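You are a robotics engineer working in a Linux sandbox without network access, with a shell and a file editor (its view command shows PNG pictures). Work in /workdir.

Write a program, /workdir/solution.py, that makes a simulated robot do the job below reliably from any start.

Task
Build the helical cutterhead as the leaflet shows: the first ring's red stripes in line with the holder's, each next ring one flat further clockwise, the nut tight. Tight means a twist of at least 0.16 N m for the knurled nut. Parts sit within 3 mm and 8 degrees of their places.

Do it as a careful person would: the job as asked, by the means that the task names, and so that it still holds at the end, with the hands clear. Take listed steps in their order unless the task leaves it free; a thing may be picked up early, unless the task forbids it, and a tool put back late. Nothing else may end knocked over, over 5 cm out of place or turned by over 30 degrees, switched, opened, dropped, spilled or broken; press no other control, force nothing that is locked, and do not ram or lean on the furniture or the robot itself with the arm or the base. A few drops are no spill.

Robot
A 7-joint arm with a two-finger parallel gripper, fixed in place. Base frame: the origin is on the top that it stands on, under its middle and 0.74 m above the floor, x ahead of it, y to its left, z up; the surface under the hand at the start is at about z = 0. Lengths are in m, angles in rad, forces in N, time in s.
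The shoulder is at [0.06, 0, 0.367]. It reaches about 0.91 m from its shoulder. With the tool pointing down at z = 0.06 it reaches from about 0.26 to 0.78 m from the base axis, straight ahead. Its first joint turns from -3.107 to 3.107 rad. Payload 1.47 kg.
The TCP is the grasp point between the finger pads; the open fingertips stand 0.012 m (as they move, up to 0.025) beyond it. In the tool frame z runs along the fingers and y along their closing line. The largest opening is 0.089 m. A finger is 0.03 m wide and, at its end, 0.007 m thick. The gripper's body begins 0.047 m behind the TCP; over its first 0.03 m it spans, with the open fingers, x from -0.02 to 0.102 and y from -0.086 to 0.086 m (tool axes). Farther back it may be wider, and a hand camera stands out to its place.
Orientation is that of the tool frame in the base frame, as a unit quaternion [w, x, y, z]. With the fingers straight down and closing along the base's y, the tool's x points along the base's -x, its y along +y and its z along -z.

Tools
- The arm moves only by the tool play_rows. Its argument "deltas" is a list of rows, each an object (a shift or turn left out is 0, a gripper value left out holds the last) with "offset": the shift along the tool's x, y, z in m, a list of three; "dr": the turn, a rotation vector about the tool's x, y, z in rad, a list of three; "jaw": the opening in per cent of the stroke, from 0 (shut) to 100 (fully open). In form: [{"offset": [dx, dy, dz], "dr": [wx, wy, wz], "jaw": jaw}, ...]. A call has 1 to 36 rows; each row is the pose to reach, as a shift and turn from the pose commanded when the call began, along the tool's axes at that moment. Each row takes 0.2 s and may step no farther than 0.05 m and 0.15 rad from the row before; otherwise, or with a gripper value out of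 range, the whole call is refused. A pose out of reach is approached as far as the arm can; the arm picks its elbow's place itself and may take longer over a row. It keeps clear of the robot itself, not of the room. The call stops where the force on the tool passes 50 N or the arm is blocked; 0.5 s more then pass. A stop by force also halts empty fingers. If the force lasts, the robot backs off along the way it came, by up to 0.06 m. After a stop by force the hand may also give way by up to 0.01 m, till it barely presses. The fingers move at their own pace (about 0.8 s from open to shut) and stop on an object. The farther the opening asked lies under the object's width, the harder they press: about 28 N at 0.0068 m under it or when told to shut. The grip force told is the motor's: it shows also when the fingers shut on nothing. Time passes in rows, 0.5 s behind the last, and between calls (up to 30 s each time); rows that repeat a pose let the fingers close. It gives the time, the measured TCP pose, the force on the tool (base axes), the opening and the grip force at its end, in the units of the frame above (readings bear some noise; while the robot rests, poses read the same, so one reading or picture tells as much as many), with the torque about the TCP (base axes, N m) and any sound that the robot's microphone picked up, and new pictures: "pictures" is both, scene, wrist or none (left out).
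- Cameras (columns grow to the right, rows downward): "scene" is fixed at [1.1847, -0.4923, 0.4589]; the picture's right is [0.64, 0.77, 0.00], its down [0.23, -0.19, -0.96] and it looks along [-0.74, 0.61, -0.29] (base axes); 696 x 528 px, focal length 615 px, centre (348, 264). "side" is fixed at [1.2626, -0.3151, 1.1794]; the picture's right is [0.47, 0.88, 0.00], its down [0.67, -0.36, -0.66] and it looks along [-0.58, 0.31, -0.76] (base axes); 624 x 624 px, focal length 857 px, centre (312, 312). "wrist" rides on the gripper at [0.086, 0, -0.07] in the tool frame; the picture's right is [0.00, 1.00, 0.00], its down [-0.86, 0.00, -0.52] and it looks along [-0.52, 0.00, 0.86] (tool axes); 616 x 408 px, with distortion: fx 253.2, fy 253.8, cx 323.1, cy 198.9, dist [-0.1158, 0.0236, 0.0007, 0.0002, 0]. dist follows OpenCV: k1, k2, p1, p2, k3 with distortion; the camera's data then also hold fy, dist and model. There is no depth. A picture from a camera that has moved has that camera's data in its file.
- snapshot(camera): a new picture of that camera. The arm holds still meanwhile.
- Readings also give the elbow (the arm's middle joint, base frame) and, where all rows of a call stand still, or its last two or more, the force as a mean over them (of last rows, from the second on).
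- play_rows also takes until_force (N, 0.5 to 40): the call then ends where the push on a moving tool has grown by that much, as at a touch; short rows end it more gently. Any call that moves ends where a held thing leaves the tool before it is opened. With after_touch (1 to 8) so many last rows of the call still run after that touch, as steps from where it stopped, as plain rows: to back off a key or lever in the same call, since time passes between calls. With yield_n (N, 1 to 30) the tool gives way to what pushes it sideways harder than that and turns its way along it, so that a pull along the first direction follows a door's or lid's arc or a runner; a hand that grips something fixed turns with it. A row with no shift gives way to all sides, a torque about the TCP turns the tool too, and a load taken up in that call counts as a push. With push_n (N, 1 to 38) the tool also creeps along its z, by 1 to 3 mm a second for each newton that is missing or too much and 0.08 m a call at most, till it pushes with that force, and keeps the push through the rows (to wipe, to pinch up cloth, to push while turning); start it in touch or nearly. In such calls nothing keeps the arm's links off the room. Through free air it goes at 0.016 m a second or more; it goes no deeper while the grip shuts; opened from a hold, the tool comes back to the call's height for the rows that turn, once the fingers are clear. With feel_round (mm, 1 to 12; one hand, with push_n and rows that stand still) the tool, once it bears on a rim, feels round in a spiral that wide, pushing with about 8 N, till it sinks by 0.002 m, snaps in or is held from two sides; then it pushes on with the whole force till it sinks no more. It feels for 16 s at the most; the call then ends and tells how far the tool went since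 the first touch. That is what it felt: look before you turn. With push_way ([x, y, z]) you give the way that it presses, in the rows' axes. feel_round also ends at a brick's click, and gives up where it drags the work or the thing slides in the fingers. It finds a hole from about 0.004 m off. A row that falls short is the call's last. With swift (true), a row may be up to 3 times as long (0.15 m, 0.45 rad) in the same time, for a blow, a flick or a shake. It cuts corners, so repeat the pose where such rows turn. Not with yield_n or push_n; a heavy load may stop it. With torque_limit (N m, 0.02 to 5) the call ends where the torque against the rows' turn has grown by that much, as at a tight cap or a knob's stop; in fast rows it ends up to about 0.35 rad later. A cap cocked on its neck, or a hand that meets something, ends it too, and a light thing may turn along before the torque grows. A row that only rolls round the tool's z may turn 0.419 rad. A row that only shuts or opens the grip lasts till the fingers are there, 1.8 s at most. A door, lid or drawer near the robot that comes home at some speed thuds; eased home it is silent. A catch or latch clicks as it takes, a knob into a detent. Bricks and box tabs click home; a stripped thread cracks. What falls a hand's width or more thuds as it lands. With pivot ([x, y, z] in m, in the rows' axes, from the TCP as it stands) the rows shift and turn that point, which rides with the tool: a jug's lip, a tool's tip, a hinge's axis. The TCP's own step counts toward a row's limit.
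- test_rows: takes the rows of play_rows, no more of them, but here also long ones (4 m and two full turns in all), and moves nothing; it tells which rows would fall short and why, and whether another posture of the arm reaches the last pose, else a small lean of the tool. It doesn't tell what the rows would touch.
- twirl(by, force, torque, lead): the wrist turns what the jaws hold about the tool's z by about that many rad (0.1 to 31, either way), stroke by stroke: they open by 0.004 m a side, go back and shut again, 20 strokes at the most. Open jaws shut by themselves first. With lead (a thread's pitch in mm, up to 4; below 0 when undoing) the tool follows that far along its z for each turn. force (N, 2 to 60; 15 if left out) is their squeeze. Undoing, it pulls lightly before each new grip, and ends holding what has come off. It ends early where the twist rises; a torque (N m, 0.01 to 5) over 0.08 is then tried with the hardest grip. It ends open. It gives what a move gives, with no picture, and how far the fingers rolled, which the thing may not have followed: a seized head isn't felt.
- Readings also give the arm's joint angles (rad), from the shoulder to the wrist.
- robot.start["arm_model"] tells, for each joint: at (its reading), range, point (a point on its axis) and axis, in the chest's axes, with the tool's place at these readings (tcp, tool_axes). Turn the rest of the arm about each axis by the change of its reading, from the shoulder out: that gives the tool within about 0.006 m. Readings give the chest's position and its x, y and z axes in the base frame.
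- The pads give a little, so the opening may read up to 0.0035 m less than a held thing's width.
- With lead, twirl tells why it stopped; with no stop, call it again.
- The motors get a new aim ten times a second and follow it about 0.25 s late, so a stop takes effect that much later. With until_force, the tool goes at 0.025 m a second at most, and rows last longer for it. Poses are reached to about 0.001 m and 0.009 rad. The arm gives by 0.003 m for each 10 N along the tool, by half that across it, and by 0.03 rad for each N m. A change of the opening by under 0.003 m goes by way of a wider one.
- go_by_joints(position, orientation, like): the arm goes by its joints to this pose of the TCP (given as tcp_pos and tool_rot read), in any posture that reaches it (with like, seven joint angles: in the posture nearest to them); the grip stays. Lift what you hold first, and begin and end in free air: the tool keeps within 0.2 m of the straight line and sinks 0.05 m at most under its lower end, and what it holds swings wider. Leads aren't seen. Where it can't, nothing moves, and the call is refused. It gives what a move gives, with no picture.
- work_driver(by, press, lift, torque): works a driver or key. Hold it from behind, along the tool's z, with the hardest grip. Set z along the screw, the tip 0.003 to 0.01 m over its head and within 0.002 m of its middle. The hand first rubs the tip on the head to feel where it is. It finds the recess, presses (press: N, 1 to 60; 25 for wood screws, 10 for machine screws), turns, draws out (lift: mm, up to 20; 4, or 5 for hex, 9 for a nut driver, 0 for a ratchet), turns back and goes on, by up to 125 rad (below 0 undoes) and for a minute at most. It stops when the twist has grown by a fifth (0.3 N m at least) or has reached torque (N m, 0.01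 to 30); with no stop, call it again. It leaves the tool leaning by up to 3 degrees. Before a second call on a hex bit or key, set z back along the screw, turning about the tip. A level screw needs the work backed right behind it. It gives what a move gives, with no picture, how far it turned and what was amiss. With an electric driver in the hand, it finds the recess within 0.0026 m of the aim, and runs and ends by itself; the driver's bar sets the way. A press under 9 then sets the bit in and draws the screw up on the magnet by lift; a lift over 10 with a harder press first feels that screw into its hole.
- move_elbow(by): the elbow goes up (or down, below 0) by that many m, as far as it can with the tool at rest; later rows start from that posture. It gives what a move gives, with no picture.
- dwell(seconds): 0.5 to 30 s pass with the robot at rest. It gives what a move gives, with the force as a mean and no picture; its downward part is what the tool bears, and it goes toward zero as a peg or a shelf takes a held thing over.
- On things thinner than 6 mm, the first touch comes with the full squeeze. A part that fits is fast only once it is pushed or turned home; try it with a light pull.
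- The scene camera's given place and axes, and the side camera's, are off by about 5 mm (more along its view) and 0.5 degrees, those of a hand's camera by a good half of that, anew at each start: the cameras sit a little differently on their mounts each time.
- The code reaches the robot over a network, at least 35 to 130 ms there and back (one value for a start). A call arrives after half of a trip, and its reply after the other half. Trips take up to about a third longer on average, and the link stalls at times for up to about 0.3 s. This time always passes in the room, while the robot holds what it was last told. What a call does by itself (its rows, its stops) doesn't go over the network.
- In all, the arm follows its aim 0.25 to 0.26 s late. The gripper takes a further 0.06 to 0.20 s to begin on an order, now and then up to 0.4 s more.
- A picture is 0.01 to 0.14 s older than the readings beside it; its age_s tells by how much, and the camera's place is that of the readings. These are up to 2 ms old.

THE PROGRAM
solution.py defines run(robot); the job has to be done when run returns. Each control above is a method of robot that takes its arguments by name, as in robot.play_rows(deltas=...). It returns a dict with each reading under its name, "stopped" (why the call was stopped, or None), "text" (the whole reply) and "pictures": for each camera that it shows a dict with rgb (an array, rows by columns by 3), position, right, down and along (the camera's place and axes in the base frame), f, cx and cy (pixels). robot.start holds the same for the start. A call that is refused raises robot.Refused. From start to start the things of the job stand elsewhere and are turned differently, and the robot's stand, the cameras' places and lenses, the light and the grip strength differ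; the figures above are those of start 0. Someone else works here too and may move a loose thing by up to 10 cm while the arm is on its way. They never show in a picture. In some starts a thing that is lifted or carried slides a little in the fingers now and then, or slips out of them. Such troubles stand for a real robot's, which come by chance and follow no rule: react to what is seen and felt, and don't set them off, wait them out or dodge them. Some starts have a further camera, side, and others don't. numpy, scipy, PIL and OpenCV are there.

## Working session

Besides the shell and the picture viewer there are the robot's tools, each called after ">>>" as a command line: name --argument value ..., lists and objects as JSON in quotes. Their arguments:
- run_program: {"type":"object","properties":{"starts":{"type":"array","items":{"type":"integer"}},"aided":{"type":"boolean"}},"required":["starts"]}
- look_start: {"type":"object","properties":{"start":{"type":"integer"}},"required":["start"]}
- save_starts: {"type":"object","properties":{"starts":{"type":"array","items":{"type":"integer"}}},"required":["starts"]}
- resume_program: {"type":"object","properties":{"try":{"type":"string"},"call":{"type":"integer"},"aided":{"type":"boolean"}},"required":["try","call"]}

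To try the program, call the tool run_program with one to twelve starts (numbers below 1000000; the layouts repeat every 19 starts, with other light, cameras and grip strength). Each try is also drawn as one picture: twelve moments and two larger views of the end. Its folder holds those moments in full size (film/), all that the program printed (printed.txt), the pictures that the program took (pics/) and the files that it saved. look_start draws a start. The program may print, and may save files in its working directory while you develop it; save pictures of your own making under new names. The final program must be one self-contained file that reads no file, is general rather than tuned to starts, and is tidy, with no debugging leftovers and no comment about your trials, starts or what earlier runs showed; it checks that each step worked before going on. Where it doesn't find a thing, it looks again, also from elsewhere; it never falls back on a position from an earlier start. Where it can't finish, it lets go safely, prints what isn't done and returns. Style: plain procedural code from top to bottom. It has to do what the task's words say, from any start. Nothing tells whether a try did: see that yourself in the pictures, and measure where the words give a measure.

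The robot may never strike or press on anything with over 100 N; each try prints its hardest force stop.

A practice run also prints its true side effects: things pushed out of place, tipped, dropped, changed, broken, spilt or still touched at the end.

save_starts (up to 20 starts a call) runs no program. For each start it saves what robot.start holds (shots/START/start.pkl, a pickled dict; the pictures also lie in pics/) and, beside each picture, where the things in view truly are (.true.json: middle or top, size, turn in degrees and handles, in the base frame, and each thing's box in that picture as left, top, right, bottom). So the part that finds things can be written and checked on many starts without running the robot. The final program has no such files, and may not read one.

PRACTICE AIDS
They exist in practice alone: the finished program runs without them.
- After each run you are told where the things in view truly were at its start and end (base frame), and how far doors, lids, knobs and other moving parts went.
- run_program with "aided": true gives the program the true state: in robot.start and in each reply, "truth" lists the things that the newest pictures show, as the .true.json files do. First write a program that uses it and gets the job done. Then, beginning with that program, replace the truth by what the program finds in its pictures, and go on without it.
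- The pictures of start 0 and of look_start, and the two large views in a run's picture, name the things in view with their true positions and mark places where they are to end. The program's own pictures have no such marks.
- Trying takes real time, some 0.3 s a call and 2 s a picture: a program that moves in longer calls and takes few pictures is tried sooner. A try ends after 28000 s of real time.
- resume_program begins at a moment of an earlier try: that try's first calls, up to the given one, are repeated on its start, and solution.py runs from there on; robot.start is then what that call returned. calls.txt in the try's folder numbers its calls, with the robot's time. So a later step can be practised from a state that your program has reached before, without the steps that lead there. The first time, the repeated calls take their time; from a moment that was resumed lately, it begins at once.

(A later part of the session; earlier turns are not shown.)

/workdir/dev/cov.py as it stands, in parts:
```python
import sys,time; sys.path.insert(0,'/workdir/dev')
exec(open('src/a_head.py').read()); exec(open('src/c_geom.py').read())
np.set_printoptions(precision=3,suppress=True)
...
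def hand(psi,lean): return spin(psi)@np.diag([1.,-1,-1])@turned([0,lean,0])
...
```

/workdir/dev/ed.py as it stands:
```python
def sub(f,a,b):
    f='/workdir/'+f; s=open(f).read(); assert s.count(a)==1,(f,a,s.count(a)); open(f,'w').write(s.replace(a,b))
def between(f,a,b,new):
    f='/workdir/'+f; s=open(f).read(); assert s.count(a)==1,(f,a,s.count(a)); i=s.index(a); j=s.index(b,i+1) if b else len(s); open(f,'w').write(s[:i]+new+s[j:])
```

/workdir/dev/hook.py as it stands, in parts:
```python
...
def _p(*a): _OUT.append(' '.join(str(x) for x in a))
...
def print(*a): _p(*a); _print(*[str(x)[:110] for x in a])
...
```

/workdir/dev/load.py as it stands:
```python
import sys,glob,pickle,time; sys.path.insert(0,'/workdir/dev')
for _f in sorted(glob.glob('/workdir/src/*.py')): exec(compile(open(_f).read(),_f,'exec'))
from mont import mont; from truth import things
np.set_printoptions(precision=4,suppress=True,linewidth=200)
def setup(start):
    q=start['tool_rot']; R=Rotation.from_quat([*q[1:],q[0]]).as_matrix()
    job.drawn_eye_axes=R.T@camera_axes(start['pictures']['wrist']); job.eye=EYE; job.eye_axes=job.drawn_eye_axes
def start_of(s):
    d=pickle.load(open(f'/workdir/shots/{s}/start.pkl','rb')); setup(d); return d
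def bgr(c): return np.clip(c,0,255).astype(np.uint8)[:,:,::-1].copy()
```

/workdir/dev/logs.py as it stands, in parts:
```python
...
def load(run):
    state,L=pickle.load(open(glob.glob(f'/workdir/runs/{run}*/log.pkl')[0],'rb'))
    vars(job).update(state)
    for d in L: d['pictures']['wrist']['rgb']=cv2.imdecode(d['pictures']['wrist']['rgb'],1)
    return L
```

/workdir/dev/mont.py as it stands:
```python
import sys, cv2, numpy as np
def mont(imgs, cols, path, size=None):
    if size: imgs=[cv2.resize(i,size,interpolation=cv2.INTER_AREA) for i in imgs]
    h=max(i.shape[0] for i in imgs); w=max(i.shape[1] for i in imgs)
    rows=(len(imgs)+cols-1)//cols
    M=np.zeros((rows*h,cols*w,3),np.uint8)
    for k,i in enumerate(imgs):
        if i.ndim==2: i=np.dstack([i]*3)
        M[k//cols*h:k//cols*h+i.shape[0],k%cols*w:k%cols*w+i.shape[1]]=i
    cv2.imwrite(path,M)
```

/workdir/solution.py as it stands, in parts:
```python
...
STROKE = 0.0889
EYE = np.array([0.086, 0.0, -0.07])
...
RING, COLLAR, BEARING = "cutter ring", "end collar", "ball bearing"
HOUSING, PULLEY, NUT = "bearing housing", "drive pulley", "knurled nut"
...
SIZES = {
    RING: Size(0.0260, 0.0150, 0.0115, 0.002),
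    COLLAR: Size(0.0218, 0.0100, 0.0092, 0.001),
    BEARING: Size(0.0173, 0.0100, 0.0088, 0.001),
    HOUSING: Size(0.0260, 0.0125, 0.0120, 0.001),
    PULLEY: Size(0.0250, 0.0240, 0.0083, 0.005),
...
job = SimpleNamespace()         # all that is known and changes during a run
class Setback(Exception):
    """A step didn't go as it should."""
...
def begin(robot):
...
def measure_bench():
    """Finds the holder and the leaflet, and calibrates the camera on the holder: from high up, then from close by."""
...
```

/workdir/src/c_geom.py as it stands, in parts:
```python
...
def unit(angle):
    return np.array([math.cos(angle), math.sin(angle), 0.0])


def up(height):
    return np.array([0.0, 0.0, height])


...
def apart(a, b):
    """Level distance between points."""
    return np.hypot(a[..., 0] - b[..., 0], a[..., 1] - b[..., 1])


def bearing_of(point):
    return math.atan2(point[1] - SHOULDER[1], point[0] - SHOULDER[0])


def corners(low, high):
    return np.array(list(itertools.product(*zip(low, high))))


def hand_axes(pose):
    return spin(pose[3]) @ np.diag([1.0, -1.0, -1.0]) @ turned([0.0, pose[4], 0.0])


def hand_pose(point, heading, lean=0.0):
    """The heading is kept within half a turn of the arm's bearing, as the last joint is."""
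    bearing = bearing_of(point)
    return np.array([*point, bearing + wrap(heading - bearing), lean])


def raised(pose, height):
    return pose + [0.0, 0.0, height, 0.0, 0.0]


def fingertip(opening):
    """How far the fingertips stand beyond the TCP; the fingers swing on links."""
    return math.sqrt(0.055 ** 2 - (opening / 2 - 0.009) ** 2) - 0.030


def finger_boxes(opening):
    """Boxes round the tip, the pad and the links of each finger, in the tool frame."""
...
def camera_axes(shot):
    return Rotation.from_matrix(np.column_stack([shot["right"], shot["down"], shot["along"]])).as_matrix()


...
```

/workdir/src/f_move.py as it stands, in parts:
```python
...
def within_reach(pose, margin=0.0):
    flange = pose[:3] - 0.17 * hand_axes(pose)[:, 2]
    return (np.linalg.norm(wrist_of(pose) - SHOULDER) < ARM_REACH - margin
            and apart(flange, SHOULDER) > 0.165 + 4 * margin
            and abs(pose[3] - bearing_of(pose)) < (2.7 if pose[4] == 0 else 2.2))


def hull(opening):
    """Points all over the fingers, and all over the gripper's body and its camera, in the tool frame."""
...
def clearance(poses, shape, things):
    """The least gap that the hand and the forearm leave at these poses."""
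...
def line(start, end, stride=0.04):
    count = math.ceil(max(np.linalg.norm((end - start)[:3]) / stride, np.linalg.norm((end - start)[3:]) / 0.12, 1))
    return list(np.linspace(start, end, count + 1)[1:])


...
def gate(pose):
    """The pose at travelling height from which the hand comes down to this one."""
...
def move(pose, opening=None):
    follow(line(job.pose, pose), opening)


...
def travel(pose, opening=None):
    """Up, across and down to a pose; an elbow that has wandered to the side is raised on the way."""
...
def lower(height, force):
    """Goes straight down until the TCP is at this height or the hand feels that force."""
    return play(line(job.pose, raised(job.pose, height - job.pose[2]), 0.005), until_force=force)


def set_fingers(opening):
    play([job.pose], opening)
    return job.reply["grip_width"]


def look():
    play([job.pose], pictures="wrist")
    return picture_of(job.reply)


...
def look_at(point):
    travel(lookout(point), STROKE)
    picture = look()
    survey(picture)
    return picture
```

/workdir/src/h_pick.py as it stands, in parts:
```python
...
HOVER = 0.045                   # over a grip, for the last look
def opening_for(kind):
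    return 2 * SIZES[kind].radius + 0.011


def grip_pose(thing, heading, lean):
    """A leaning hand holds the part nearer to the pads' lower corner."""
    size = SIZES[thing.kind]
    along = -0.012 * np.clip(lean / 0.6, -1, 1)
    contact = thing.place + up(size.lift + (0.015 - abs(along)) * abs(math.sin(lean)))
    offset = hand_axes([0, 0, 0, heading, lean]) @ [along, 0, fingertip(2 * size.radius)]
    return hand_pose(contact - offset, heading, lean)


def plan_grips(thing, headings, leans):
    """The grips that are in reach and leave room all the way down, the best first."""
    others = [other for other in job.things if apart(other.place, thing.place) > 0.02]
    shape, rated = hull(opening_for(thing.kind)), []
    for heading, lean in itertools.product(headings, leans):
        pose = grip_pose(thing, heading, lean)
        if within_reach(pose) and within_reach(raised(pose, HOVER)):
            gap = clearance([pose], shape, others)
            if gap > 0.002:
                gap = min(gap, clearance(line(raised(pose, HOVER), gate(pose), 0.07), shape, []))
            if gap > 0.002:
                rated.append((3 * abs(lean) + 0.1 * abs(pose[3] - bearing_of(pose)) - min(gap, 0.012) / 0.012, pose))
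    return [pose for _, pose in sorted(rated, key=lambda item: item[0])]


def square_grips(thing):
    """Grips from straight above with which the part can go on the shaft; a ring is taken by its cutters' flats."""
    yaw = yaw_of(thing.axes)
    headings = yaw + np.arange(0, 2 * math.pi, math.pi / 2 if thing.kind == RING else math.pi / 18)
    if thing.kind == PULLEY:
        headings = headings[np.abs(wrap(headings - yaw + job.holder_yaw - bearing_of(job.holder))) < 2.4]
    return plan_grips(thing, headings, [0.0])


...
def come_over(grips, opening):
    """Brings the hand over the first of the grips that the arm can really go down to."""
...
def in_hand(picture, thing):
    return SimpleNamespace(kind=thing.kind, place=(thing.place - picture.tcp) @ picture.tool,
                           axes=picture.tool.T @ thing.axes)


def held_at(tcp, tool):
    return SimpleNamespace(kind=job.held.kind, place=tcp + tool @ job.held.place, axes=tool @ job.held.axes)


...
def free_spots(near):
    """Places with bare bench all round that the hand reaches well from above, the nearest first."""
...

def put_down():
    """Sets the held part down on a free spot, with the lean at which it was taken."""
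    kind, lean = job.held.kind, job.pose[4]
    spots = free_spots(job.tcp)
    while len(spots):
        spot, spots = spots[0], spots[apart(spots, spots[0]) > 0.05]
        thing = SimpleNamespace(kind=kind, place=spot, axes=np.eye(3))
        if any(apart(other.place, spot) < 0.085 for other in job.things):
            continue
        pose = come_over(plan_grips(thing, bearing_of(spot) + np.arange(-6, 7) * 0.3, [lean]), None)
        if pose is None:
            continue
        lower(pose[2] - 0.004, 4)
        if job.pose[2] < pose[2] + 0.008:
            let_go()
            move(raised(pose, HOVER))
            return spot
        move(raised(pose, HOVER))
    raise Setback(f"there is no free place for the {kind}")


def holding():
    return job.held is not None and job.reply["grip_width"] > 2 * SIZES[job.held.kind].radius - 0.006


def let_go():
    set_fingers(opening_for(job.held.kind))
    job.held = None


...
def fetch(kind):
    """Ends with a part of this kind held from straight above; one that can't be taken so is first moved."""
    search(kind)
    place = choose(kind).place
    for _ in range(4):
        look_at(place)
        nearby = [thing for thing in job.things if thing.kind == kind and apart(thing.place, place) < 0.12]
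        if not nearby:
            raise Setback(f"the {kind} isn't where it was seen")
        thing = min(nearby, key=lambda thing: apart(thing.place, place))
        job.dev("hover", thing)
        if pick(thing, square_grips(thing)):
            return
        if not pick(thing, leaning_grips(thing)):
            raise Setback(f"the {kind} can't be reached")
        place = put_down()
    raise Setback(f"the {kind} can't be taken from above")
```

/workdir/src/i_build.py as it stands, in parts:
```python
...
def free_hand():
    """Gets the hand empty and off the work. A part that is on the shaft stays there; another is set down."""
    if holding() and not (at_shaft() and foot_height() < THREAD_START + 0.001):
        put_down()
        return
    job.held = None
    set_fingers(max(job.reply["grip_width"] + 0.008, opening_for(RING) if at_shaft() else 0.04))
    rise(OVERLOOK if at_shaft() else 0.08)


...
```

```bash
cd /workdir; grep -v "elbow\|out of reach\|track" runs/016_start18/dev.txt | tail -60 | cut -c1-190 | head -40; echo ------; grep -v "elbow\|out of reach\|track" runs/016_start16/dev.txt | grep -B9 -A9 "can't be" | cut -c1-190; echo -----; grep -v "elbow\|out of reach\|track" runs/016_start0/dev.txt | grep -B7 -A6 "Setback" | cut -c1-190
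```

```text
[331 535s] pre drive pulley [591.5 220.    0. ] yaw 46 score 0.98 rel 0.07 lean 0.00 err [-0.5 -1.   0. ] tilt 0 yaw -0.6
[335 540s] grip drive pulley [591.3 219.9   0. ] yaw 46 score 0.95 rel 0.08 lean 0.00 err [-0.7 -0.1  0. ] tilt 1 yaw -0.8
[339 547s] held drive pulley [480.9 339.4 216.5] yaw 0 score 0.84 rel -1.01 lean 0.00 err [-1.1  0.4 -0.5] tilt 1 yaw -0.8
[344 554s] press 0.0020 push [-1.9 -1.6  4.2] F [-3.  -1.5  3.4] w 0.0493
[346 556s] down -0.0000 F [-0.7  0.7  2.8] w 0.0493
[350 561s] seat drive pulley [479.9 339.8 155.4] yaw 2 score 0.93 rel -0.68 lean 0.00 err [-0.1 -0.2  0.4] tilt 0 yaw 0.5
[352 564s] hover knurled nut [680.9 187.9   0. ] yaw 0 score 1.00 rel -0.00 lean 0.26 err [-0.1 -0.1 -0.5] tilt 0
[356 570s] pre knurled nut [680.6 187.4   0. ] yaw 0 score 0.99 rel 0.06 lean 0.00 err [-0.4 -0.6 -0.5] tilt 0
[360 576s] grip knurled nut [679.8 187.4   0. ] yaw 0 score 0.94 rel 0.06 lean 0.00 err [-1.2 -0.6 -0.5] tilt 0
   [362 581s] play_rows: stopped in row 15: the held thing left the tool; the commanded pose is now the measured one
   [362] text: heard: thud [0.365, 0.279, 0.302, 1.724, -0.086, 1.147, 0.051]
Setback: stopped in row 15: the held thing left the tool; the commanded pose is now the measured one.
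[362 581s] setback F [-1.7  2.5  0.5] w 0.0001
[369 590s] hover knurled nut [601.5 274.    0. ] yaw 0 score 0.70 rel 0.00 lean 0.26 err [-1.5  3.  -8.5] tilt 90
[373 596s] pre knurled nut [597.6 266.4   0. ] yaw 0 score 0.69 rel 0.06 lean 0.00 err [-5.4 -4.6 -8.5] tilt 90
Setback: the knurled nut isn't where it was seen.
[373 596s] setback F [-0.1  0.9  0. ] w 0.0405
[379 604s] hover knurled nut [601.1 274.3   0. ] yaw 0 score 0.72 rel 0.00 lean 0.26 err [-1.9  3.3 -8.5] tilt 90
[383 610s] pre knurled nut [597.6 266.5   0. ] yaw 0 score 0.70 rel 0.05 lean 0.00 err [-5.4 -4.5 -8.5] tilt 90
Setback: the knurled nut isn't where it was seen.
[383 610s] setback F [0.  0.2 0.1] w 0.0399
[389 618s] hover knurled nut [600.2 273.2   0. ] yaw 0 score 0.68 rel -0.00 lean 0.26 err [-2.8  2.2 -8.5] tilt 90
[393 623s] pre knurled nut [603.8 270.8   0. ] yaw 0 score 0.65 rel 0.06 lean 0.00 err [ 0.8 -0.2 -8.5] tilt 90
[397 628s] grip knurled nut [607.7 270.5   0. ] yaw 0 score 0.57 rel 0.06 lean 0.00 err [ 4.7  0.5 -8.5] tilt 90
Setback: the fingers didn't close on the knurled nut.
[397 628s] setback F [ 0.7 -0.7  0.4] w 0.0132
[403 636s] hover knurled nut [604.  273.9   0. ] yaw 0 score 0.73 rel -0.00 lean 0.26 err [ 0.   2.9 -8.5] tilt 90
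[407 641s] pre F [ 0.5  0.4 -0.1] w 0.0397
Setback: the knurled nut isn't where it was seen.
[407 641s] setback F [ 0.5  0.4 -0.1] w 0.0397
[413 648s] hover knurled nut [604.  274.2   0. ] yaw 0 score 0.73 rel 0.00 lean 0.26 err [-0.   3.2 -8.5] tilt 90
[417 654s] pre F [-0.4  0.2  0.4] w 0.0398
Setback: the knurled nut isn't where it was seen.
[417 654s] setback F [-0.4  0.2  0.4] w 0.0398
[423 662s] hover knurled nut [604.4 273.5   0. ] yaw 0 score 0.73 rel -0.00 lean 0.26 err [ 0.4  2.5 -8.5] tilt 90
[427 667s] pre F [-0.7 -0.4 -0.5] w 0.0402
Setback: the knurled nut isn't where it was seen.
[427 667s] setback F [-0.7 -0.4 -0.5] w 0.0402
[433 674s] hover knurled nut [603.9 273.9   0. ] yaw 0 score 0.74 rel 0.00 lean 0.26 err [-0.1  2.9 -8.5] tilt 90
[437 680s] pre F [ 0.5 -0.3  0.4] w 0.0398
------
[187 319s] held cutter ring [482.7 189.1 213.9] yaw -120 score 0.92 rel 0.62 lean 0.00 err [-0.4  0.2  0.4] tilt 0 yaw 0.3
[190 325s] down 0.0212 F [-1.5  0.2 -1.6] w 0.0518
[194 329s] seat cutter ring [480.1 189.7 104.6] yaw 60 score 0.95 rel 0.62 lean 0.00 err [ 0.1 -0.3 -0.9] tilt 0 yaw 0.3
[196 333s] hover cutter ring [156.8 109.    0.2] yaw 162 score 0.99 rel 0.00 lean 0.00 err [ 0.8  1.  -0.3] tilt 0 yaw -0.2
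   [198] test: would fall short: row 7 (row 7: the arm would meet the robot's body; short by 0.015 m and 0.0 rad; another posture of the arm reaches the last pose)
   [200] test: would fall short: row 7, 8 (row 7: the arm would meet the robot's body; short by 0.026 m and 0.0 rad; another posture of the arm reaches the last pose)
   [202] test: would fall short: row 7, 8 (row 7: the arm would meet the robot's body; short by 0.03 m and 0.0 rad; another posture of the arm reaches the last pose)
   [206] test: would fall short: row 6, 7, 8 (row 6: the arm would meet the robot's body; short by 0.006 m and 0.0 rad; another posture of the arm reaches the last pose)
   [208] test: would fall short: row 7, 8 (row 7: the arm would meet the robot's body; short by 0.037 m and 0.0 rad; another posture of the arm reaches the last pose)
Setback: the cutter ring can't be reached.
[208 348s] setback F [0.  0.4 0. ] w 0.0627
[215 360s] hover cutter ring [156.6 108.9   0.2] yaw 163 score 0.99 rel -0.00 lean 0.00 err [ 0.6  0.9 -0.3] tilt 0 yaw 0.9
   [217] test: would fall short: row 7 (row 7: the arm would meet the robot's body; short by 0.018 m and 0.0 rad; another posture of the arm reaches the last pose)
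   [220] test: would fall short: row 7, 8 (row 7: the arm would meet the robot's body; short by 0.031 m and 0.0 rad; another posture of the arm reaches the last pose)
   [222] test: would fall short: row 7, 8 (row 7: the arm would meet the robot's body; short by 0.031 m and 0.0 rad; another posture of the arm reaches the last pose)
   [226] test: would fall short: row 6, 7, 8 (row 6: the arm would meet the robot's body; short by 0.006 m and 0.0 rad; another posture of the arm reaches the last pose)
   [228] test: would fall short: row 7, 8 (row 7: the arm would meet the robot's body; short by 0.037 m and 0.0 rad; another posture of the arm reaches the last pose)
Setback: the cutter ring can't be reached.
[228 376s] setback F [ 0.  -0.4 -0.8] w 0.0629
[235 387s] hover cutter ring [156.9 109.2   0.2] yaw 162 score 0.99 rel 0.00 lean 0.00 err [ 0.9  1.2 -0.3] tilt 0 yaw 0.1
[239 394s] pre cutter ring [156.4 108.4   0.2] yaw 162 score 0.91 rel -0.87 lean -0.30 err [ 0.4  0.4 -0.3] tilt 0 yaw 0.1
[243 400s] grip cutter ring [155.9 108.3   0.2] yaw 163 score 0.86 rel -0.87 lean -0.30 err [-0.1  0.3 -0.3] tilt 0 yaw 0.9
[259 425s] hover cutter ring [270.6 190.3   0.2] yaw -156 score 1.00 rel 0.00 lean 0.15 err [-0.4  0.3 -0.3] tilt 0 yaw -0.1
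[263 430s] pre cutter ring [270.7 190.5   0.2] yaw -156 score 0.99 rel -0.32 lean 0.00 err [-0.3  0.5 -0.3] tilt 0 yaw 0.1
[267 436s] grip cutter ring [270.8 189.9   0.2] yaw -156 score 0.94 rel -0.31 lean 0.00 err [-0.2 -0.1 -0.3] tilt 0 yaw 0.3
[271 442s] held cutter ring [479.  192.2 212.5] yaw -180 score 0.87 rel -0.43 lean 0.00 err [-0.   0.1  0. ] tilt 0 yaw 0.2
[274 448s] down 0.0057 F [ 0.6  1.3 -1.7] w 0.0520
-----
[295 479s] held drive pulley [480.7 190.1 215.2] yaw 0 score 0.96 rel 0.28 lean 0.00 err [-0.3 -1.   0.2] tilt 0 yaw 0.3
[300 486s] press 0.0194 push [ 0.5  0.4 -0.3] F [-0.4  0.5 -1.4] w 0.0492
[304 490s] press 0.0154 push [-4.  -1.7  8.9] F [-4.3 -2.1  8.6] w 0.0492
[308 495s] press 0.0155 push [-0.5  0.6  6.2] F [-0.3  0.7  6. ] w 0.0492
[312 499s] press 0.0155 push [ 0.2 -0.7  7.8] F [ 0.3 -0.3  8.2] w 0.0492
[313 500s] down 0.0135 F [ 2.7  0.4 -0.9] w 0.0492
[317 505s] seat drive pulley [480.1 190.  169.1] yaw -1 score 0.65 rel -0.42 lean 0.00 err [-0.9  0.   0.1] tilt 6 yaw 0.6
Setback: the drive pulley isn't seen on its seat.
[317 505s] setback F [ 0.  -0.2  0.4] w 0.0611
[322 509s] seat drive pulley [480.1 190.  168.7] yaw -2 score 0.65 rel -0.42 lean 0.00 err [-0.9  0.  -0.3] tilt 6 yaw -0.4
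[329 518s] held drive pulley [481.3 189.1 214.5] yaw 2 score 0.65 rel -0.38 lean 0.00 err [-0.8  0.1 -0.5] tilt 5 yaw 1.2
[334 526s] press 0.0100 push [-3.7 -2.4  3.7] F [-2.2 -2.3  3.3] w 0.0494
[338 530s] press 0.0054 push [-0.1  0.3 -0. ] F [-0.5  0.4 -0.7] w 0.0494
[340 532s] down -0.0000 F [-1.4 -0.3  3.2] w 0.0494
```

```bash
cd /workdir && cp -r src src_bak3 && cat > /tmp/e3.py <<'EOF'
exec(open('/workdir/dev/ed.py').read())
sub('src/c_geom.py','def hand_axes(pose):','''def middle_of(thing):
    return thing.place + thing.axes[:, 2] * SIZES[thing.kind].height / 2


def half_height(kind, tilt):
    """How far a tilted part reaches under and over its middle."""
    return SIZES[kind].radius * np.abs(np.sin(tilt)) + SIZES[kind].height / 2 * np.abs(np.cos(tilt))


def tilt_of(axes):
    return math.acos(np.clip(axes[2, 2], -1, 1))


def hand_axes(pose):''')
between('src/h_pick.py','def grip_pose(','def square_grips(','''def grip_pose(thing, heading, lean):
    """A leaning hand holds the part nearer to the pads' lower corner."""
    size = SIZES[thing.kind]
    along = -0.012 * np.clip(lean / 0.6, -1, 1)
    contact = middle_of(thing) + up(size.lift - size.height / 2 + (0.015 - abs(along)) * abs(math.sin(lean)))
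    offset = hand_axes([0, 0, 0, heading, lean]) @ [along, 0, fingertip(2 * size.radius)]
    return hand_pose(contact - offset, heading, lean)


def feasible(thing, poses):
    """Those of the poses at a part that are in reach and leave room all the way down, the best first."""
    others = [other for other in job.things if other is not thing]
    shape, rated = hull(opening_for(thing.kind)), []
    for pose in poses:
        if within_reach(pose) and within_reach(raised(pose, HOVER)):
            gap = clearance([pose], shape, others)
            if gap > 0.002:
                gap = min(gap, clearance(line(raised(pose, HOVER), gate(pose), 0.07), shape, []))
            if gap > 0.002:
                rated.append((3 * abs(pose[4]) + 0.1 * abs(pose[3] - bearing_of(pose)) - min(gap, 0.012) / 0.012, pose))
    return [pose for _, pose in sorted(rated, key=lambda item: item[0])]


def plan_grips(thing, headings, leans):
    return feasible(thing, [grip_pose(thing, heading, lean) for heading in headings for lean in leans])


''')
between('src/h_pick.py','def put_down():','def holding():','''def setting_pose(spot, heading, lean):
    """The hand's pose at which the held part, or a fingertip, touches the bench at this spot."""
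    axes = hand_axes([0, 0, 0, heading, lean])
    part = held_at(np.zeros(3), axes)
    middle = middle_of(part)
    tips = (corners(*finger_boxes(2 * SIZES[part.kind].radius)[0]) @ axes[2]).min()
    return hand_pose(spot - [*middle[:2], min(middle[2] - half_height(part.kind, tilt_of(part.axes)), tips)], heading, lean)


def put_down(lean):
    """Sets the held part down on a free spot, with this lean of the hand."""
    spots = free_spots(job.tcp)
    while len(spots):
        spot, spots = spots[0], spots[apart(spots, spots[0]) > 0.05]
        if any(apart(other.place, spot) < 0.085 for other in job.things):
            continue
        headings = bearing_of(spot) + np.arange(-6, 7) * 0.3
        pose = come_over(feasible(job.held, [setting_pose(spot, heading, lean) for heading in headings]), None)
        if pose is None:
            continue
        lower(pose[2] - 0.004, 4)
        if job.pose[2] < pose[2] + 0.008:
            let_go()
            move(raised(pose, HOVER))
            return spot
        move(raised(pose, HOVER))
    raise Setback(f"there is no free place for the {job.held.kind}")


''')
sub('src/h_pick.py','place = put_down()','place = put_down(job.pose[4])')
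sub('src/i_build.py','        put_down()\n','        put_down(job.pose[4])\n')
open('/workdir/src/f_move.py','a').write('''

def viewpoint(point, side, height):
    """A pose from which the camera looks at a point obliquely, from this side and height."""
    eye = point + 0.6 * height * unit(side) + up(height)
    heading = bearing_of(eye)
    lean = 0.3 + math.atan2((point - eye) @ unit(heading), height)
    return hand_pose(eye - hand_axes([0, 0, 0, heading, lean]) @ EYE, heading, lean)


def look_round(point):
    """Pictures of a place from above and from all sides that the hand can get to, each from as near as it can."""
    pictures, shape = [look_at(point)], hull(STROKE)
    for side in bearing_of(point) + np.array([0.8, 2.4, -2.4, -0.8]):
        poses = [pose for pose in (viewpoint(point, side, height) for height in (0.2, 0.26, 0.33, 0.42))
                 if within_reach(pose, 0.01) and clearance(line(gate(pose), pose, 0.07), shape, []) > 0.012]
        if poses:
            travel(poses[0])
            pictures.append(look())
    return pictures
''')
EOF
python3 /tmp/e3.py
cat > dev/drop.py <<'EOF'


# ---- awkward pose data
def _views(kind, place, note_):
    n0 = job.robot.n
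    for t in job.things: pass
    try: look_round(place * [1, 1, 0])
    except Setback as s: _p('views', s)
    T = [t for d in _LOG if d['n'] > n0 for t in d['truth'] if t['name'] == kind]
    t = min(T, key=lambda t: apart(np.array(t['centre']), place)) if T else None
    _p('SET', n0, job.robot.n, kind, '|', note_, t and t['centre'], t and t['tilt'], 'off', t and (t['centre'] - place) * 1000)
    for d in _LOG:
        if d['n'] > n0: d['set'] = (n0, kind, place.copy(), t)
    return t
def _grab(thing, heading, lean):
    pose = come_over(plan_grips(thing, heading, [lean]), opening_for(thing.kind))
    if pose is None: raise Setback('no grip')
    lower(pose[2], 8); w = set_fingers(0.0); job.held = in_hand(job, thing); _p('width', w)
    job.things = [t for t in job.things if apart(t.place, thing.place) > 0.025]
    move(raised(job.pose, HOVER))
def _setdown(lean):
    held = job.held; spot = put_down(lean)
    part = SimpleNamespace(kind=held.kind, place=job.tcp - up(HOVER) + job.tool @ held.place, axes=job.tool @ held.axes)
    return part
def _run(robot):
    begin(robot); measure_bench(); job.dev("bench")
    rng = np.random.default_rng(int(abs(job.holder[0]) * 1e6))
    for kind in [RING, HOUSING, PULLEY, NUT, COLLAR, BEARING]:
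        try:
            fetch(kind); spot = put_down(0.0); look_at(spot)
            thing = min(job.things, key=lambda t: apart(t.place, spot))
            _grab(thing, bearing_of(spot) + np.arange(-8, 9) * 0.25, -0.45)
            part = _setdown(1.12)
            t = _views(kind, middle_of(part), 'edge')
            if t['tilt'] < 60 or t['tilt'] > 120: continue
            part.place = part.place + t['centre'] - middle_of(part)
            job.things = [x for x in job.things if apart(x.place, part.place) > 0.03]
            n = part.axes[:, 2]
            _grab(part, [math.atan2(n[1], n[0])], 0.0)
            part = _setdown(1.05)
            t = _views(kind, middle_of(part), 'flat')
            job.things = [x for x in job.things if apart(x.place, part.place) > 0.03]
        except Setback as s:
            _p('setback', s)
            try: free_hand(); look_at(job.tcp)
            except Setback: pass
EOF
cat src/*.py dev/hook.py dev/drop.py > solution.py
```

```text
(no output)
```

>>> run_program --starts '[1,6,14]' --aided true

```text
start 1: the program ran to its end; ended at 495 s after 278 calls; force stops 0; side effects: none; picture: runs/017_start1/film.png
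truly, at the start (base frame, m): cutter ring middle [0.36, 0.257, 0.008], turned 65.0 degrees; cutter ring middle [0.336, 0.172, 0.008], turned 72.0 degrees; cutter ring middle [0.172, 0.235, 0.008], turned 165.0 degrees; cutter ring middle [0.332, 0.348, 0.008], turned 109.0 degrees; cutter ring middle [0.24, 0.341, 0.008], turned 11.0 degrees; cutter ring middle [0.173, 0.454, 0.008], turned -46.0 degrees; cutter ring middle [0.308, 0.436, 0.008], turned -179.0 degrees; end collar middle [0.673, 0.355, 0.005], turned 172.0 degrees; ball bearing middle [0.76, 0.257, 0.005], turned -4.0 degrees; bearing housing middle [0.489, 0.226, 0.007], turned -48.0 degrees; drive pulley middle [0.655, 0.442, 0.012], turned 152.0 degrees; knurled nut middle [0.771, 0.377, 0.007], turned 107.0 degrees
truly, at the end (base frame, m): cutter ring middle [0.539, 0.13, 0.008], turned 15.0 degrees; cutter ring middle [0.336, 0.172, 0.008], turned 72.0 degrees; cutter ring middle [0.172, 0.235, 0.008], turned 165.0 degrees; cutter ring middle [0.332, 0.348, 0.008], turned 109.0 degrees; cutter ring middle [0.24, 0.341, 0.008], turned 11.0 degrees; cutter ring middle [0.173, 0.454, 0.008], turned -46.0 degrees; cutter ring middle [0.308, 0.436, 0.008], turned -179.0 degrees; end collar middle [0.46, 0.199, 0.005], turned 108.0 degrees; ball bearing middle [0.54, 0.03, 0.005], turned -18.0 degrees; bearing housing middle [0.65, 0.14, 0.007], turned -101.0 degrees; drive pulley middle [0.439, 0.1, 0.012], turned 139.0 degrees; knurled nut middle [0.34, 0.071, 0.007], turned 58.0 degrees
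real 326 s, cpu 40 s, robot 495 s, calls 278

start 6: the program ran to its end; ended at 430 s after 254 calls; force stops 0; side effects: none; picture: runs/017_start6/film.png
truly, at the start (base frame, m): cutter ring middle [0.397, 0.039, 0.008], turned 153.0 degrees; cutter ring middle [0.274, 0.095, 0.008], turned 99.0 degrees; cutter ring middle [0.223, 0.011, 0.008], turned 146.0 degrees; cutter ring middle [0.382, 0.138, 0.008], turned -75.0 degrees; cutter ring middle [0.281, 0.189, 0.008], turned 32.0 degrees; cutter ring middle [0.179, 0.205, 0.008], turned -172.0 degrees; cutter ring middle [0.273, 0.288, 0.008], turned 154.0 degrees; end collar middle [0.688, 0.071, 0.005], turned -88.0 degrees; ball bearing middle [0.371, 0.265, 0.005], turned 90.0 degrees; bearing housing middle [0.605, 0.119, 0.007], turned -8.0 degrees; drive pulley middle [0.732, 0.328, 0.012], turned 105.0 degrees; knurled nut middle [0.602, 0.227, 0.007], turned 28.0 degrees
truly, at the end (base frame, m): cutter ring middle [0.49, -0.02, 0.008], turned 177.0 degrees; cutter ring middle [0.274, 0.095, 0.008], turned 99.0 degrees; cutter ring middle [0.223, 0.011, 0.008], turned 146.0 degrees; cutter ring middle [0.382, 0.138, 0.008], turned -75.0 degrees; cutter ring middle [0.281, 0.189, 0.008], turned 32.0 degrees; cutter ring middle [0.179, 0.205, 0.008], turned -172.0 degrees; cutter ring middle [0.273, 0.288, 0.008], turned 154.0 degrees; end collar middle [0.67, 0.01, 0.005], turned -62.0 degrees; ball bearing middle [0.08, 0.309, 0.005], turned 152.0 degrees; bearing housing middle [0.599, -0.08, 0.007], turned -28.0 degrees; drive pulley middle [0.4, -0.06, 0.012], turned 69.0 degrees; knurled nut middle [0.63, 0.23, 0.007], turned -5.0 degrees
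real 286 s, cpu 37 s, robot 430 s, calls 254

start 14: the program ran to its end; ended at 517 s after 292 calls; force stops 0; side effects: none; picture: runs/017_start14/film.png
truly, at the start (base frame, m): cutter ring middle [0.468, 0.146, 0.008], turned -62.0 degrees; cutter ring middle [0.486, 0.266, 0.008], turned -34.0 degrees; cutter ring middle [0.747, 0.27, 0.008], turned 0.0 degrees; cutter ring middle [0.617, -0.015, 0.008], turned -103.0 degrees; cutter ring middle [0.677, 0.171, 0.008], turned -127.0 degrees; cutter ring middle [0.818, 0.053, 0.008], turned 43.0 degrees; cutter ring middle [0.712, 0.091, 0.008], turned 92.0 degrees; end collar middle [0.27, 0.037, 0.005], turned 109.0 degrees; ball bearing middle [0.334, 0.143, 0.005], turned -76.0 degrees; bearing housing middle [0.258, -0.264, 0.007], turned -111.0 degrees; drive pulley middle [0.352, -0.008, 0.012], turned -85.0 degrees; knurled nut middle [0.346, -0.143, 0.007], turned -145.0 degrees
truly, at the end (base frame, m): cutter ring middle [0.468, 0.146, 0.008], turned -62.0 degrees; cutter ring middle [0.486, 0.266, 0.008], turned -34.0 degrees; cutter ring middle [0.747, 0.27, 0.008], turned 0.0 degrees; cutter ring middle [0.574, 0.106, 0.008], turned -162.0 degrees; cutter ring middle [0.677, 0.171, 0.008], turned -127.0 degrees; cutter ring middle [0.818, 0.053, 0.008], turned 43.0 degrees; cutter ring middle [0.712, 0.091, 0.008], turned 92.0 degrees; end collar middle [0.31, 0.299, 0.005], turned 142.0 degrees; ball bearing middle [0.34, 0.14, 0.005], turned -138.0 degrees; bearing housing middle [0.338, -0.299, 0.007], turned 73.0 degrees; drive pulley middle [0.36, -0.05, 0.012], turned -142.0 degrees; knurled nut middle [0.36, -0.17, 0.007], turned -124.0 degrees
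real 338 s, cpu 32 s, robot 516 s, calls 292
```

```bash
cd /workdir && grep -h "SET\|^setback\|^views\|^width\|test:\|play_rows:\|heard" runs/017*/dev.txt | cut -c1-230
```

```text
width 0.0519
setback there is no free place for the cutter ring
width 0.0517
setback there is no free place for the bearing housing
width 0.0494
setback there is no free place for the drive pulley
width 0.0296
setback there is no free place for the knurled nut
width 0.0439
setback there is no free place for the end collar
width 0.0345
setback there is no free place for the ball bearing
width 0.0
setback there is no free place for the cutter ring
width 0.0518
SET 95 106 bearing housing | edge [0.26, -0.271, 0.026] 90 off [ 0.6 -1.6 -1.2]
width 0.0517
SET 122 133 bearing housing | flat [0.338, -0.299, 0.007] 0 off [ -0.5   1.3 -11.5]
width 0.0494
setback there is no free place for the drive pulley
width 0.0301
setback there is no free place for the knurled nut
width 0.0436
setback there is no free place for the end collar
width 0.0343
setback there is no free place for the ball bearing
width 0.052
setback there is no free place for the cutter ring
width 0.0523
setback there is no free place for the bearing housing
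width 0.0501
setback there is no free place for the drive pulley
width 0.0299
setback there is no free place for the knurled nut
width 0.0442
setback there is no free place for the end collar
width 0.0345
setback there is no free place for the ball bearing
```

```bash
cd /workdir && ls runs/017_start6/film; sed -n 86,125p runs/017_start6/calls.txt | tr '\n' ';'; python3 - <<'EOF'
import cv2,glob,numpy as np,json
ims=[]
for s in (0,3,5,9):
    for cam in ('scene','side'):
        f=f'shots/{s}/pics/000_{cam}.png'
        im=cv2.imread(f)
        if im is not None: print(f,im.shape)
EOF
```

```text
00_0s.png
01_21s.png
02_45s.png
03_72s.png
04_95s.png
05_120s.png
06_153s.png
07_191s.png
08_240s.png
09_285s.png
10_353s.png
11_430s.png
86 159.2 s play_rows;87 161.6 s play_rows;88 163.2 s play_rows;89 164.2 s play_rows;90 166.9 s play_rows;91 166.9 s test_rows;92 169.0 s play_rows;93 171.8 s play_rows;94 173.0 s play_rows;95 173.9 s play_rows;96 177.1 s play_rows;97 177.8 s play_rows;98 181.5 s play_rows;99 182.2 s play_rows;100 185.2 s play_rows;101 185.2 s test_rows;102 187.3 s play_rows;103 188.0 s play_rows;104 189.0 s play_rows;105 191.1 s play_rows;106 192.8 s play_rows;107 193.5 s play_rows;108 194.5 s play_rows;109 198.1 s play_rows;110 198.2 s test_rows;111 200.1 s play_rows;112 203.0 s play_rows;113 204.2 s play_rows;114 205.2 s play_rows;115 207.6 s play_rows;116 208.3 s play_rows;117 211.3 s play_rows;118 211.3 s test_rows;119 213.4 s play_rows;120 214.1 s play_rows;121 215.0 s play_rows;122 217.1 s play_rows;123 219.0 s play_rows;124 219.7 s play_rows;125 220.8 s play_rows;shots/0/pics/000_scene.png (528, 696, 3)
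shots/0/pics/000_side.png (624, 624, 3)
shots/3/pics/000_scene.png (528, 696, 3)
shots/3/pics/000_side.png (624, 624, 3)
shots/5/pics/000_scene.png (528, 696, 3)
shots/5/pics/000_side.png (624, 624, 3)
shots/9/pics/000_scene.png (528, 696, 3)
shots/9/pics/000_side.png (624, 624, 3)
```

View /workdir/runs/017_start6/film.png

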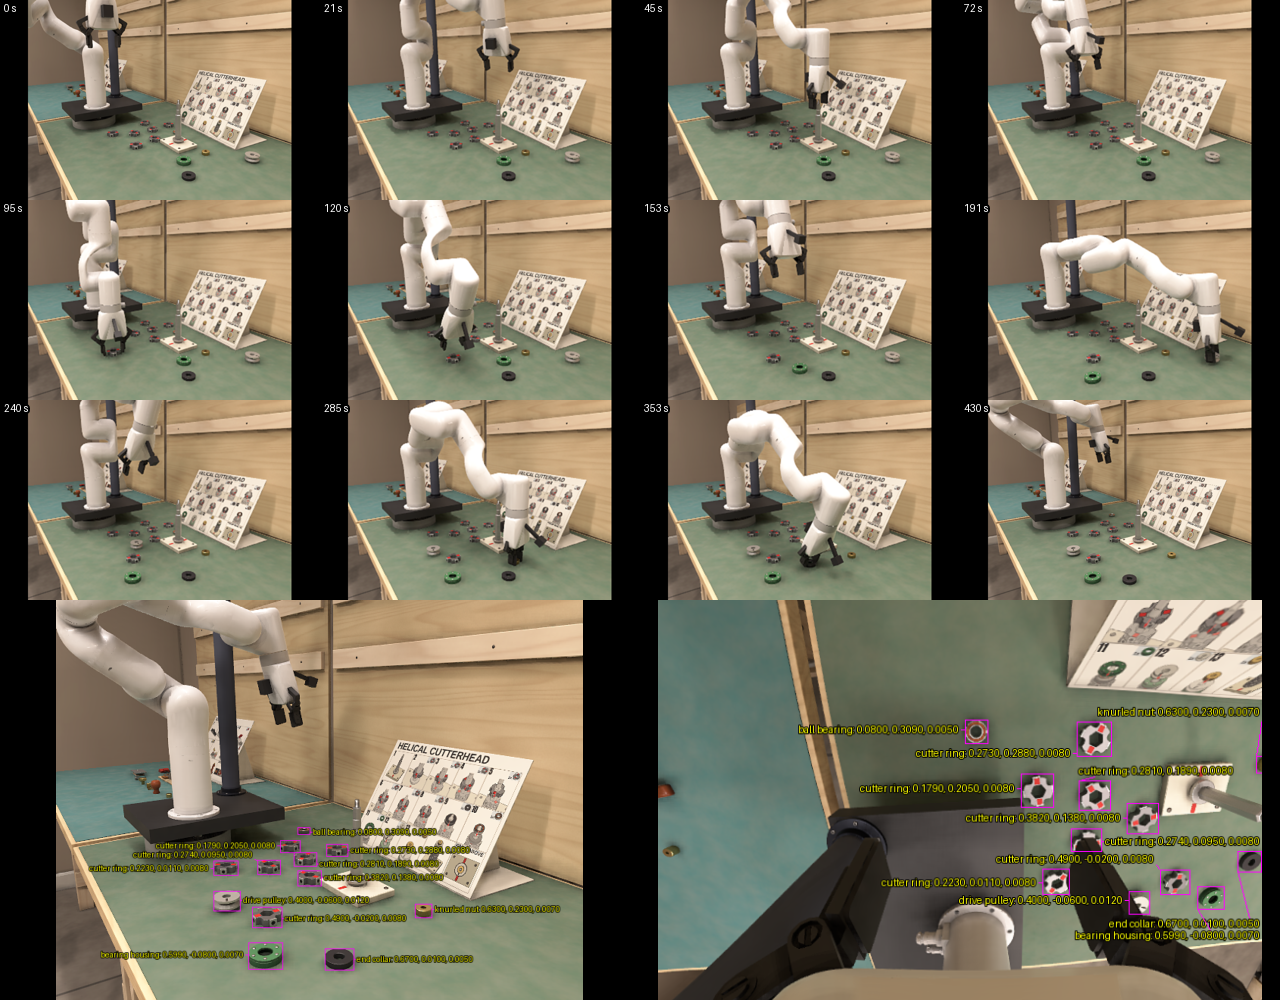

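```bash
cd /workdir && cat > dev/t14.py <<'EOF'
exec(open('/workdir/dev/load.py').read())
ims=[]
for s in (0,3,4,7,8,9,14,17):
    d=start_of(s); q=d['tool_rot']; R=Rotation.from_quat([*q[1:],q[0]]).as_matrix(); tcp=np.array(d['tcp_pos'])
    for cam in ('scene','side'):
        if cam not in d['pictures']: continue
        sh=d['pictures'][cam]; A=camera_axes(sh); P=np.array(sh['position'])
        view=(P-tcp)@R; view/=np.linalg.norm(view)
        # rectify on the tool's x-z plane
        x,z=np.meshgrid(np.arange(-0.12,0.15,0.0006),np.arange(-0.25,0.03,0.0006))
        pts=tcp+np.dstack([x,0*x,z])@R.T; l=(pts-P)@A
        px=np.dstack([l[...,0]/l[...,2]*sh['f']+sh['cx'],l[...,1]/l[...,2]*sh['f']+sh['cy']]).astype(np.float32)
        im=bgr(cv2.remap(sh['rgb'],px,None,cv2.INTER_CUBIC))
        for v in np.arange(-0.1,0.15,0.02): cv2.line(im,(int((v+0.12)/0.0006),0),(int((v+0.12)/0.0006),470),(0,255,255) if abs(v)>1e-6 else (0,0,255),1)
        for v in np.arange(-0.24,0.03,0.02): cv2.line(im,(0,int((v+0.25)/0.0006)),(20,int((v+0.25)/0.0006)),(0,255,255) if abs(v)>1e-6 else (0,0,255),2)
        print(s,cam,view); ims.append((abs(view[1]),im))
ims.sort(key=lambda a:-a[0]); print([round(a[0],2) for a in ims])
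cv2.imwrite('view/a.png',np.hstack([a[1] for a in ims[:3]]))
EOF
python3 dev/t14.py; python3 -c "
import cv2
im=cv2.imread('/workdir/runs/017_start6/film/11_430s.png'); print(im.shape)
im2=cv2.imread('/workdir/runs/017_start6/film/09_285s.png'); im3=cv2.imread('/workdir/runs/017_start6/film/07_191s.png')
import numpy as np
a=cv2.resize(im[40:240,230:400],None,fx=3,fy=3,interpolation=cv2.INTER_CUBIC); b=cv2.resize(im2[260:460,360:530],None,fx=3,fy=3,interpolation=cv2.INTER_CUBIC); c=cv2.resize(im3[230:430,520:690],None,fx=3,fy=3,interpolation=cv2.INTER_CUBIC)
cv2.imwrite('/workdir/view/b.png',np.hstack([a,b,c]))"
```

```text
0 scene [-0.8181 -0.5746  0.022 ]
0 side [-0.7607 -0.3528 -0.5448]
3 scene [ 0.666  -0.7422  0.0745]
3 side [ 0.4498 -0.6444 -0.6184]
4 scene [-0.8759 -0.4822  0.0173]
4 side [-0.6339 -0.4742 -0.6109]
7 scene [-0.8696 -0.4502 -0.2027]
7 side [-0.535  -0.4782 -0.6965]
8 scene [ 0.4264  0.883  -0.1962]
8 side [ 0.6985  0.4869 -0.5244]
9 scene [-0.7971 -0.5644 -0.2145]
9 side [-0.5676 -0.601  -0.5627]
14 scene [-0.4435  0.8823 -0.1576]
14 side [-0.0623  0.7597 -0.6473]
17 scene [-0.8347 -0.5205 -0.1798]
17 side [-0.6449 -0.4727 -0.6005]
[np.float64(0.88), np.float64(0.88), np.float64(0.76), np.float64(0.74), np.float64(0.64), np.float64(0.6), np.float64(0.57), np.float64(0.56), np.float64(0.52), np.float64(0.49), np.float64(0.48), np.float64(0.48), np.float64(0.47), np.float64(0.47), np.float64(0.45), np.float64(0.35)]
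(400, 640, 3)Traceback (most recent call last):
  File "<string>", line 7, in <module>
    cv2.imwrite('/workdir/view/b.png',np.hstack([a,b,c]))
                                      ~~~~~~~~~^^^^^^^^^
    return _nx.concatenate(arrs, 1, dtype=dtype, casting=casting)
           ~~~~~~~~~~~~~~~^^^^^^^^^^^^^^^^^^^^^^^^^^^^^^^^^^^^^^^
ValueError: all the input array dimensions except for the concatenation axis must match exactly, but along dimension 0, the array at index 0 has size 600 and the array at index 1 has size 420
```

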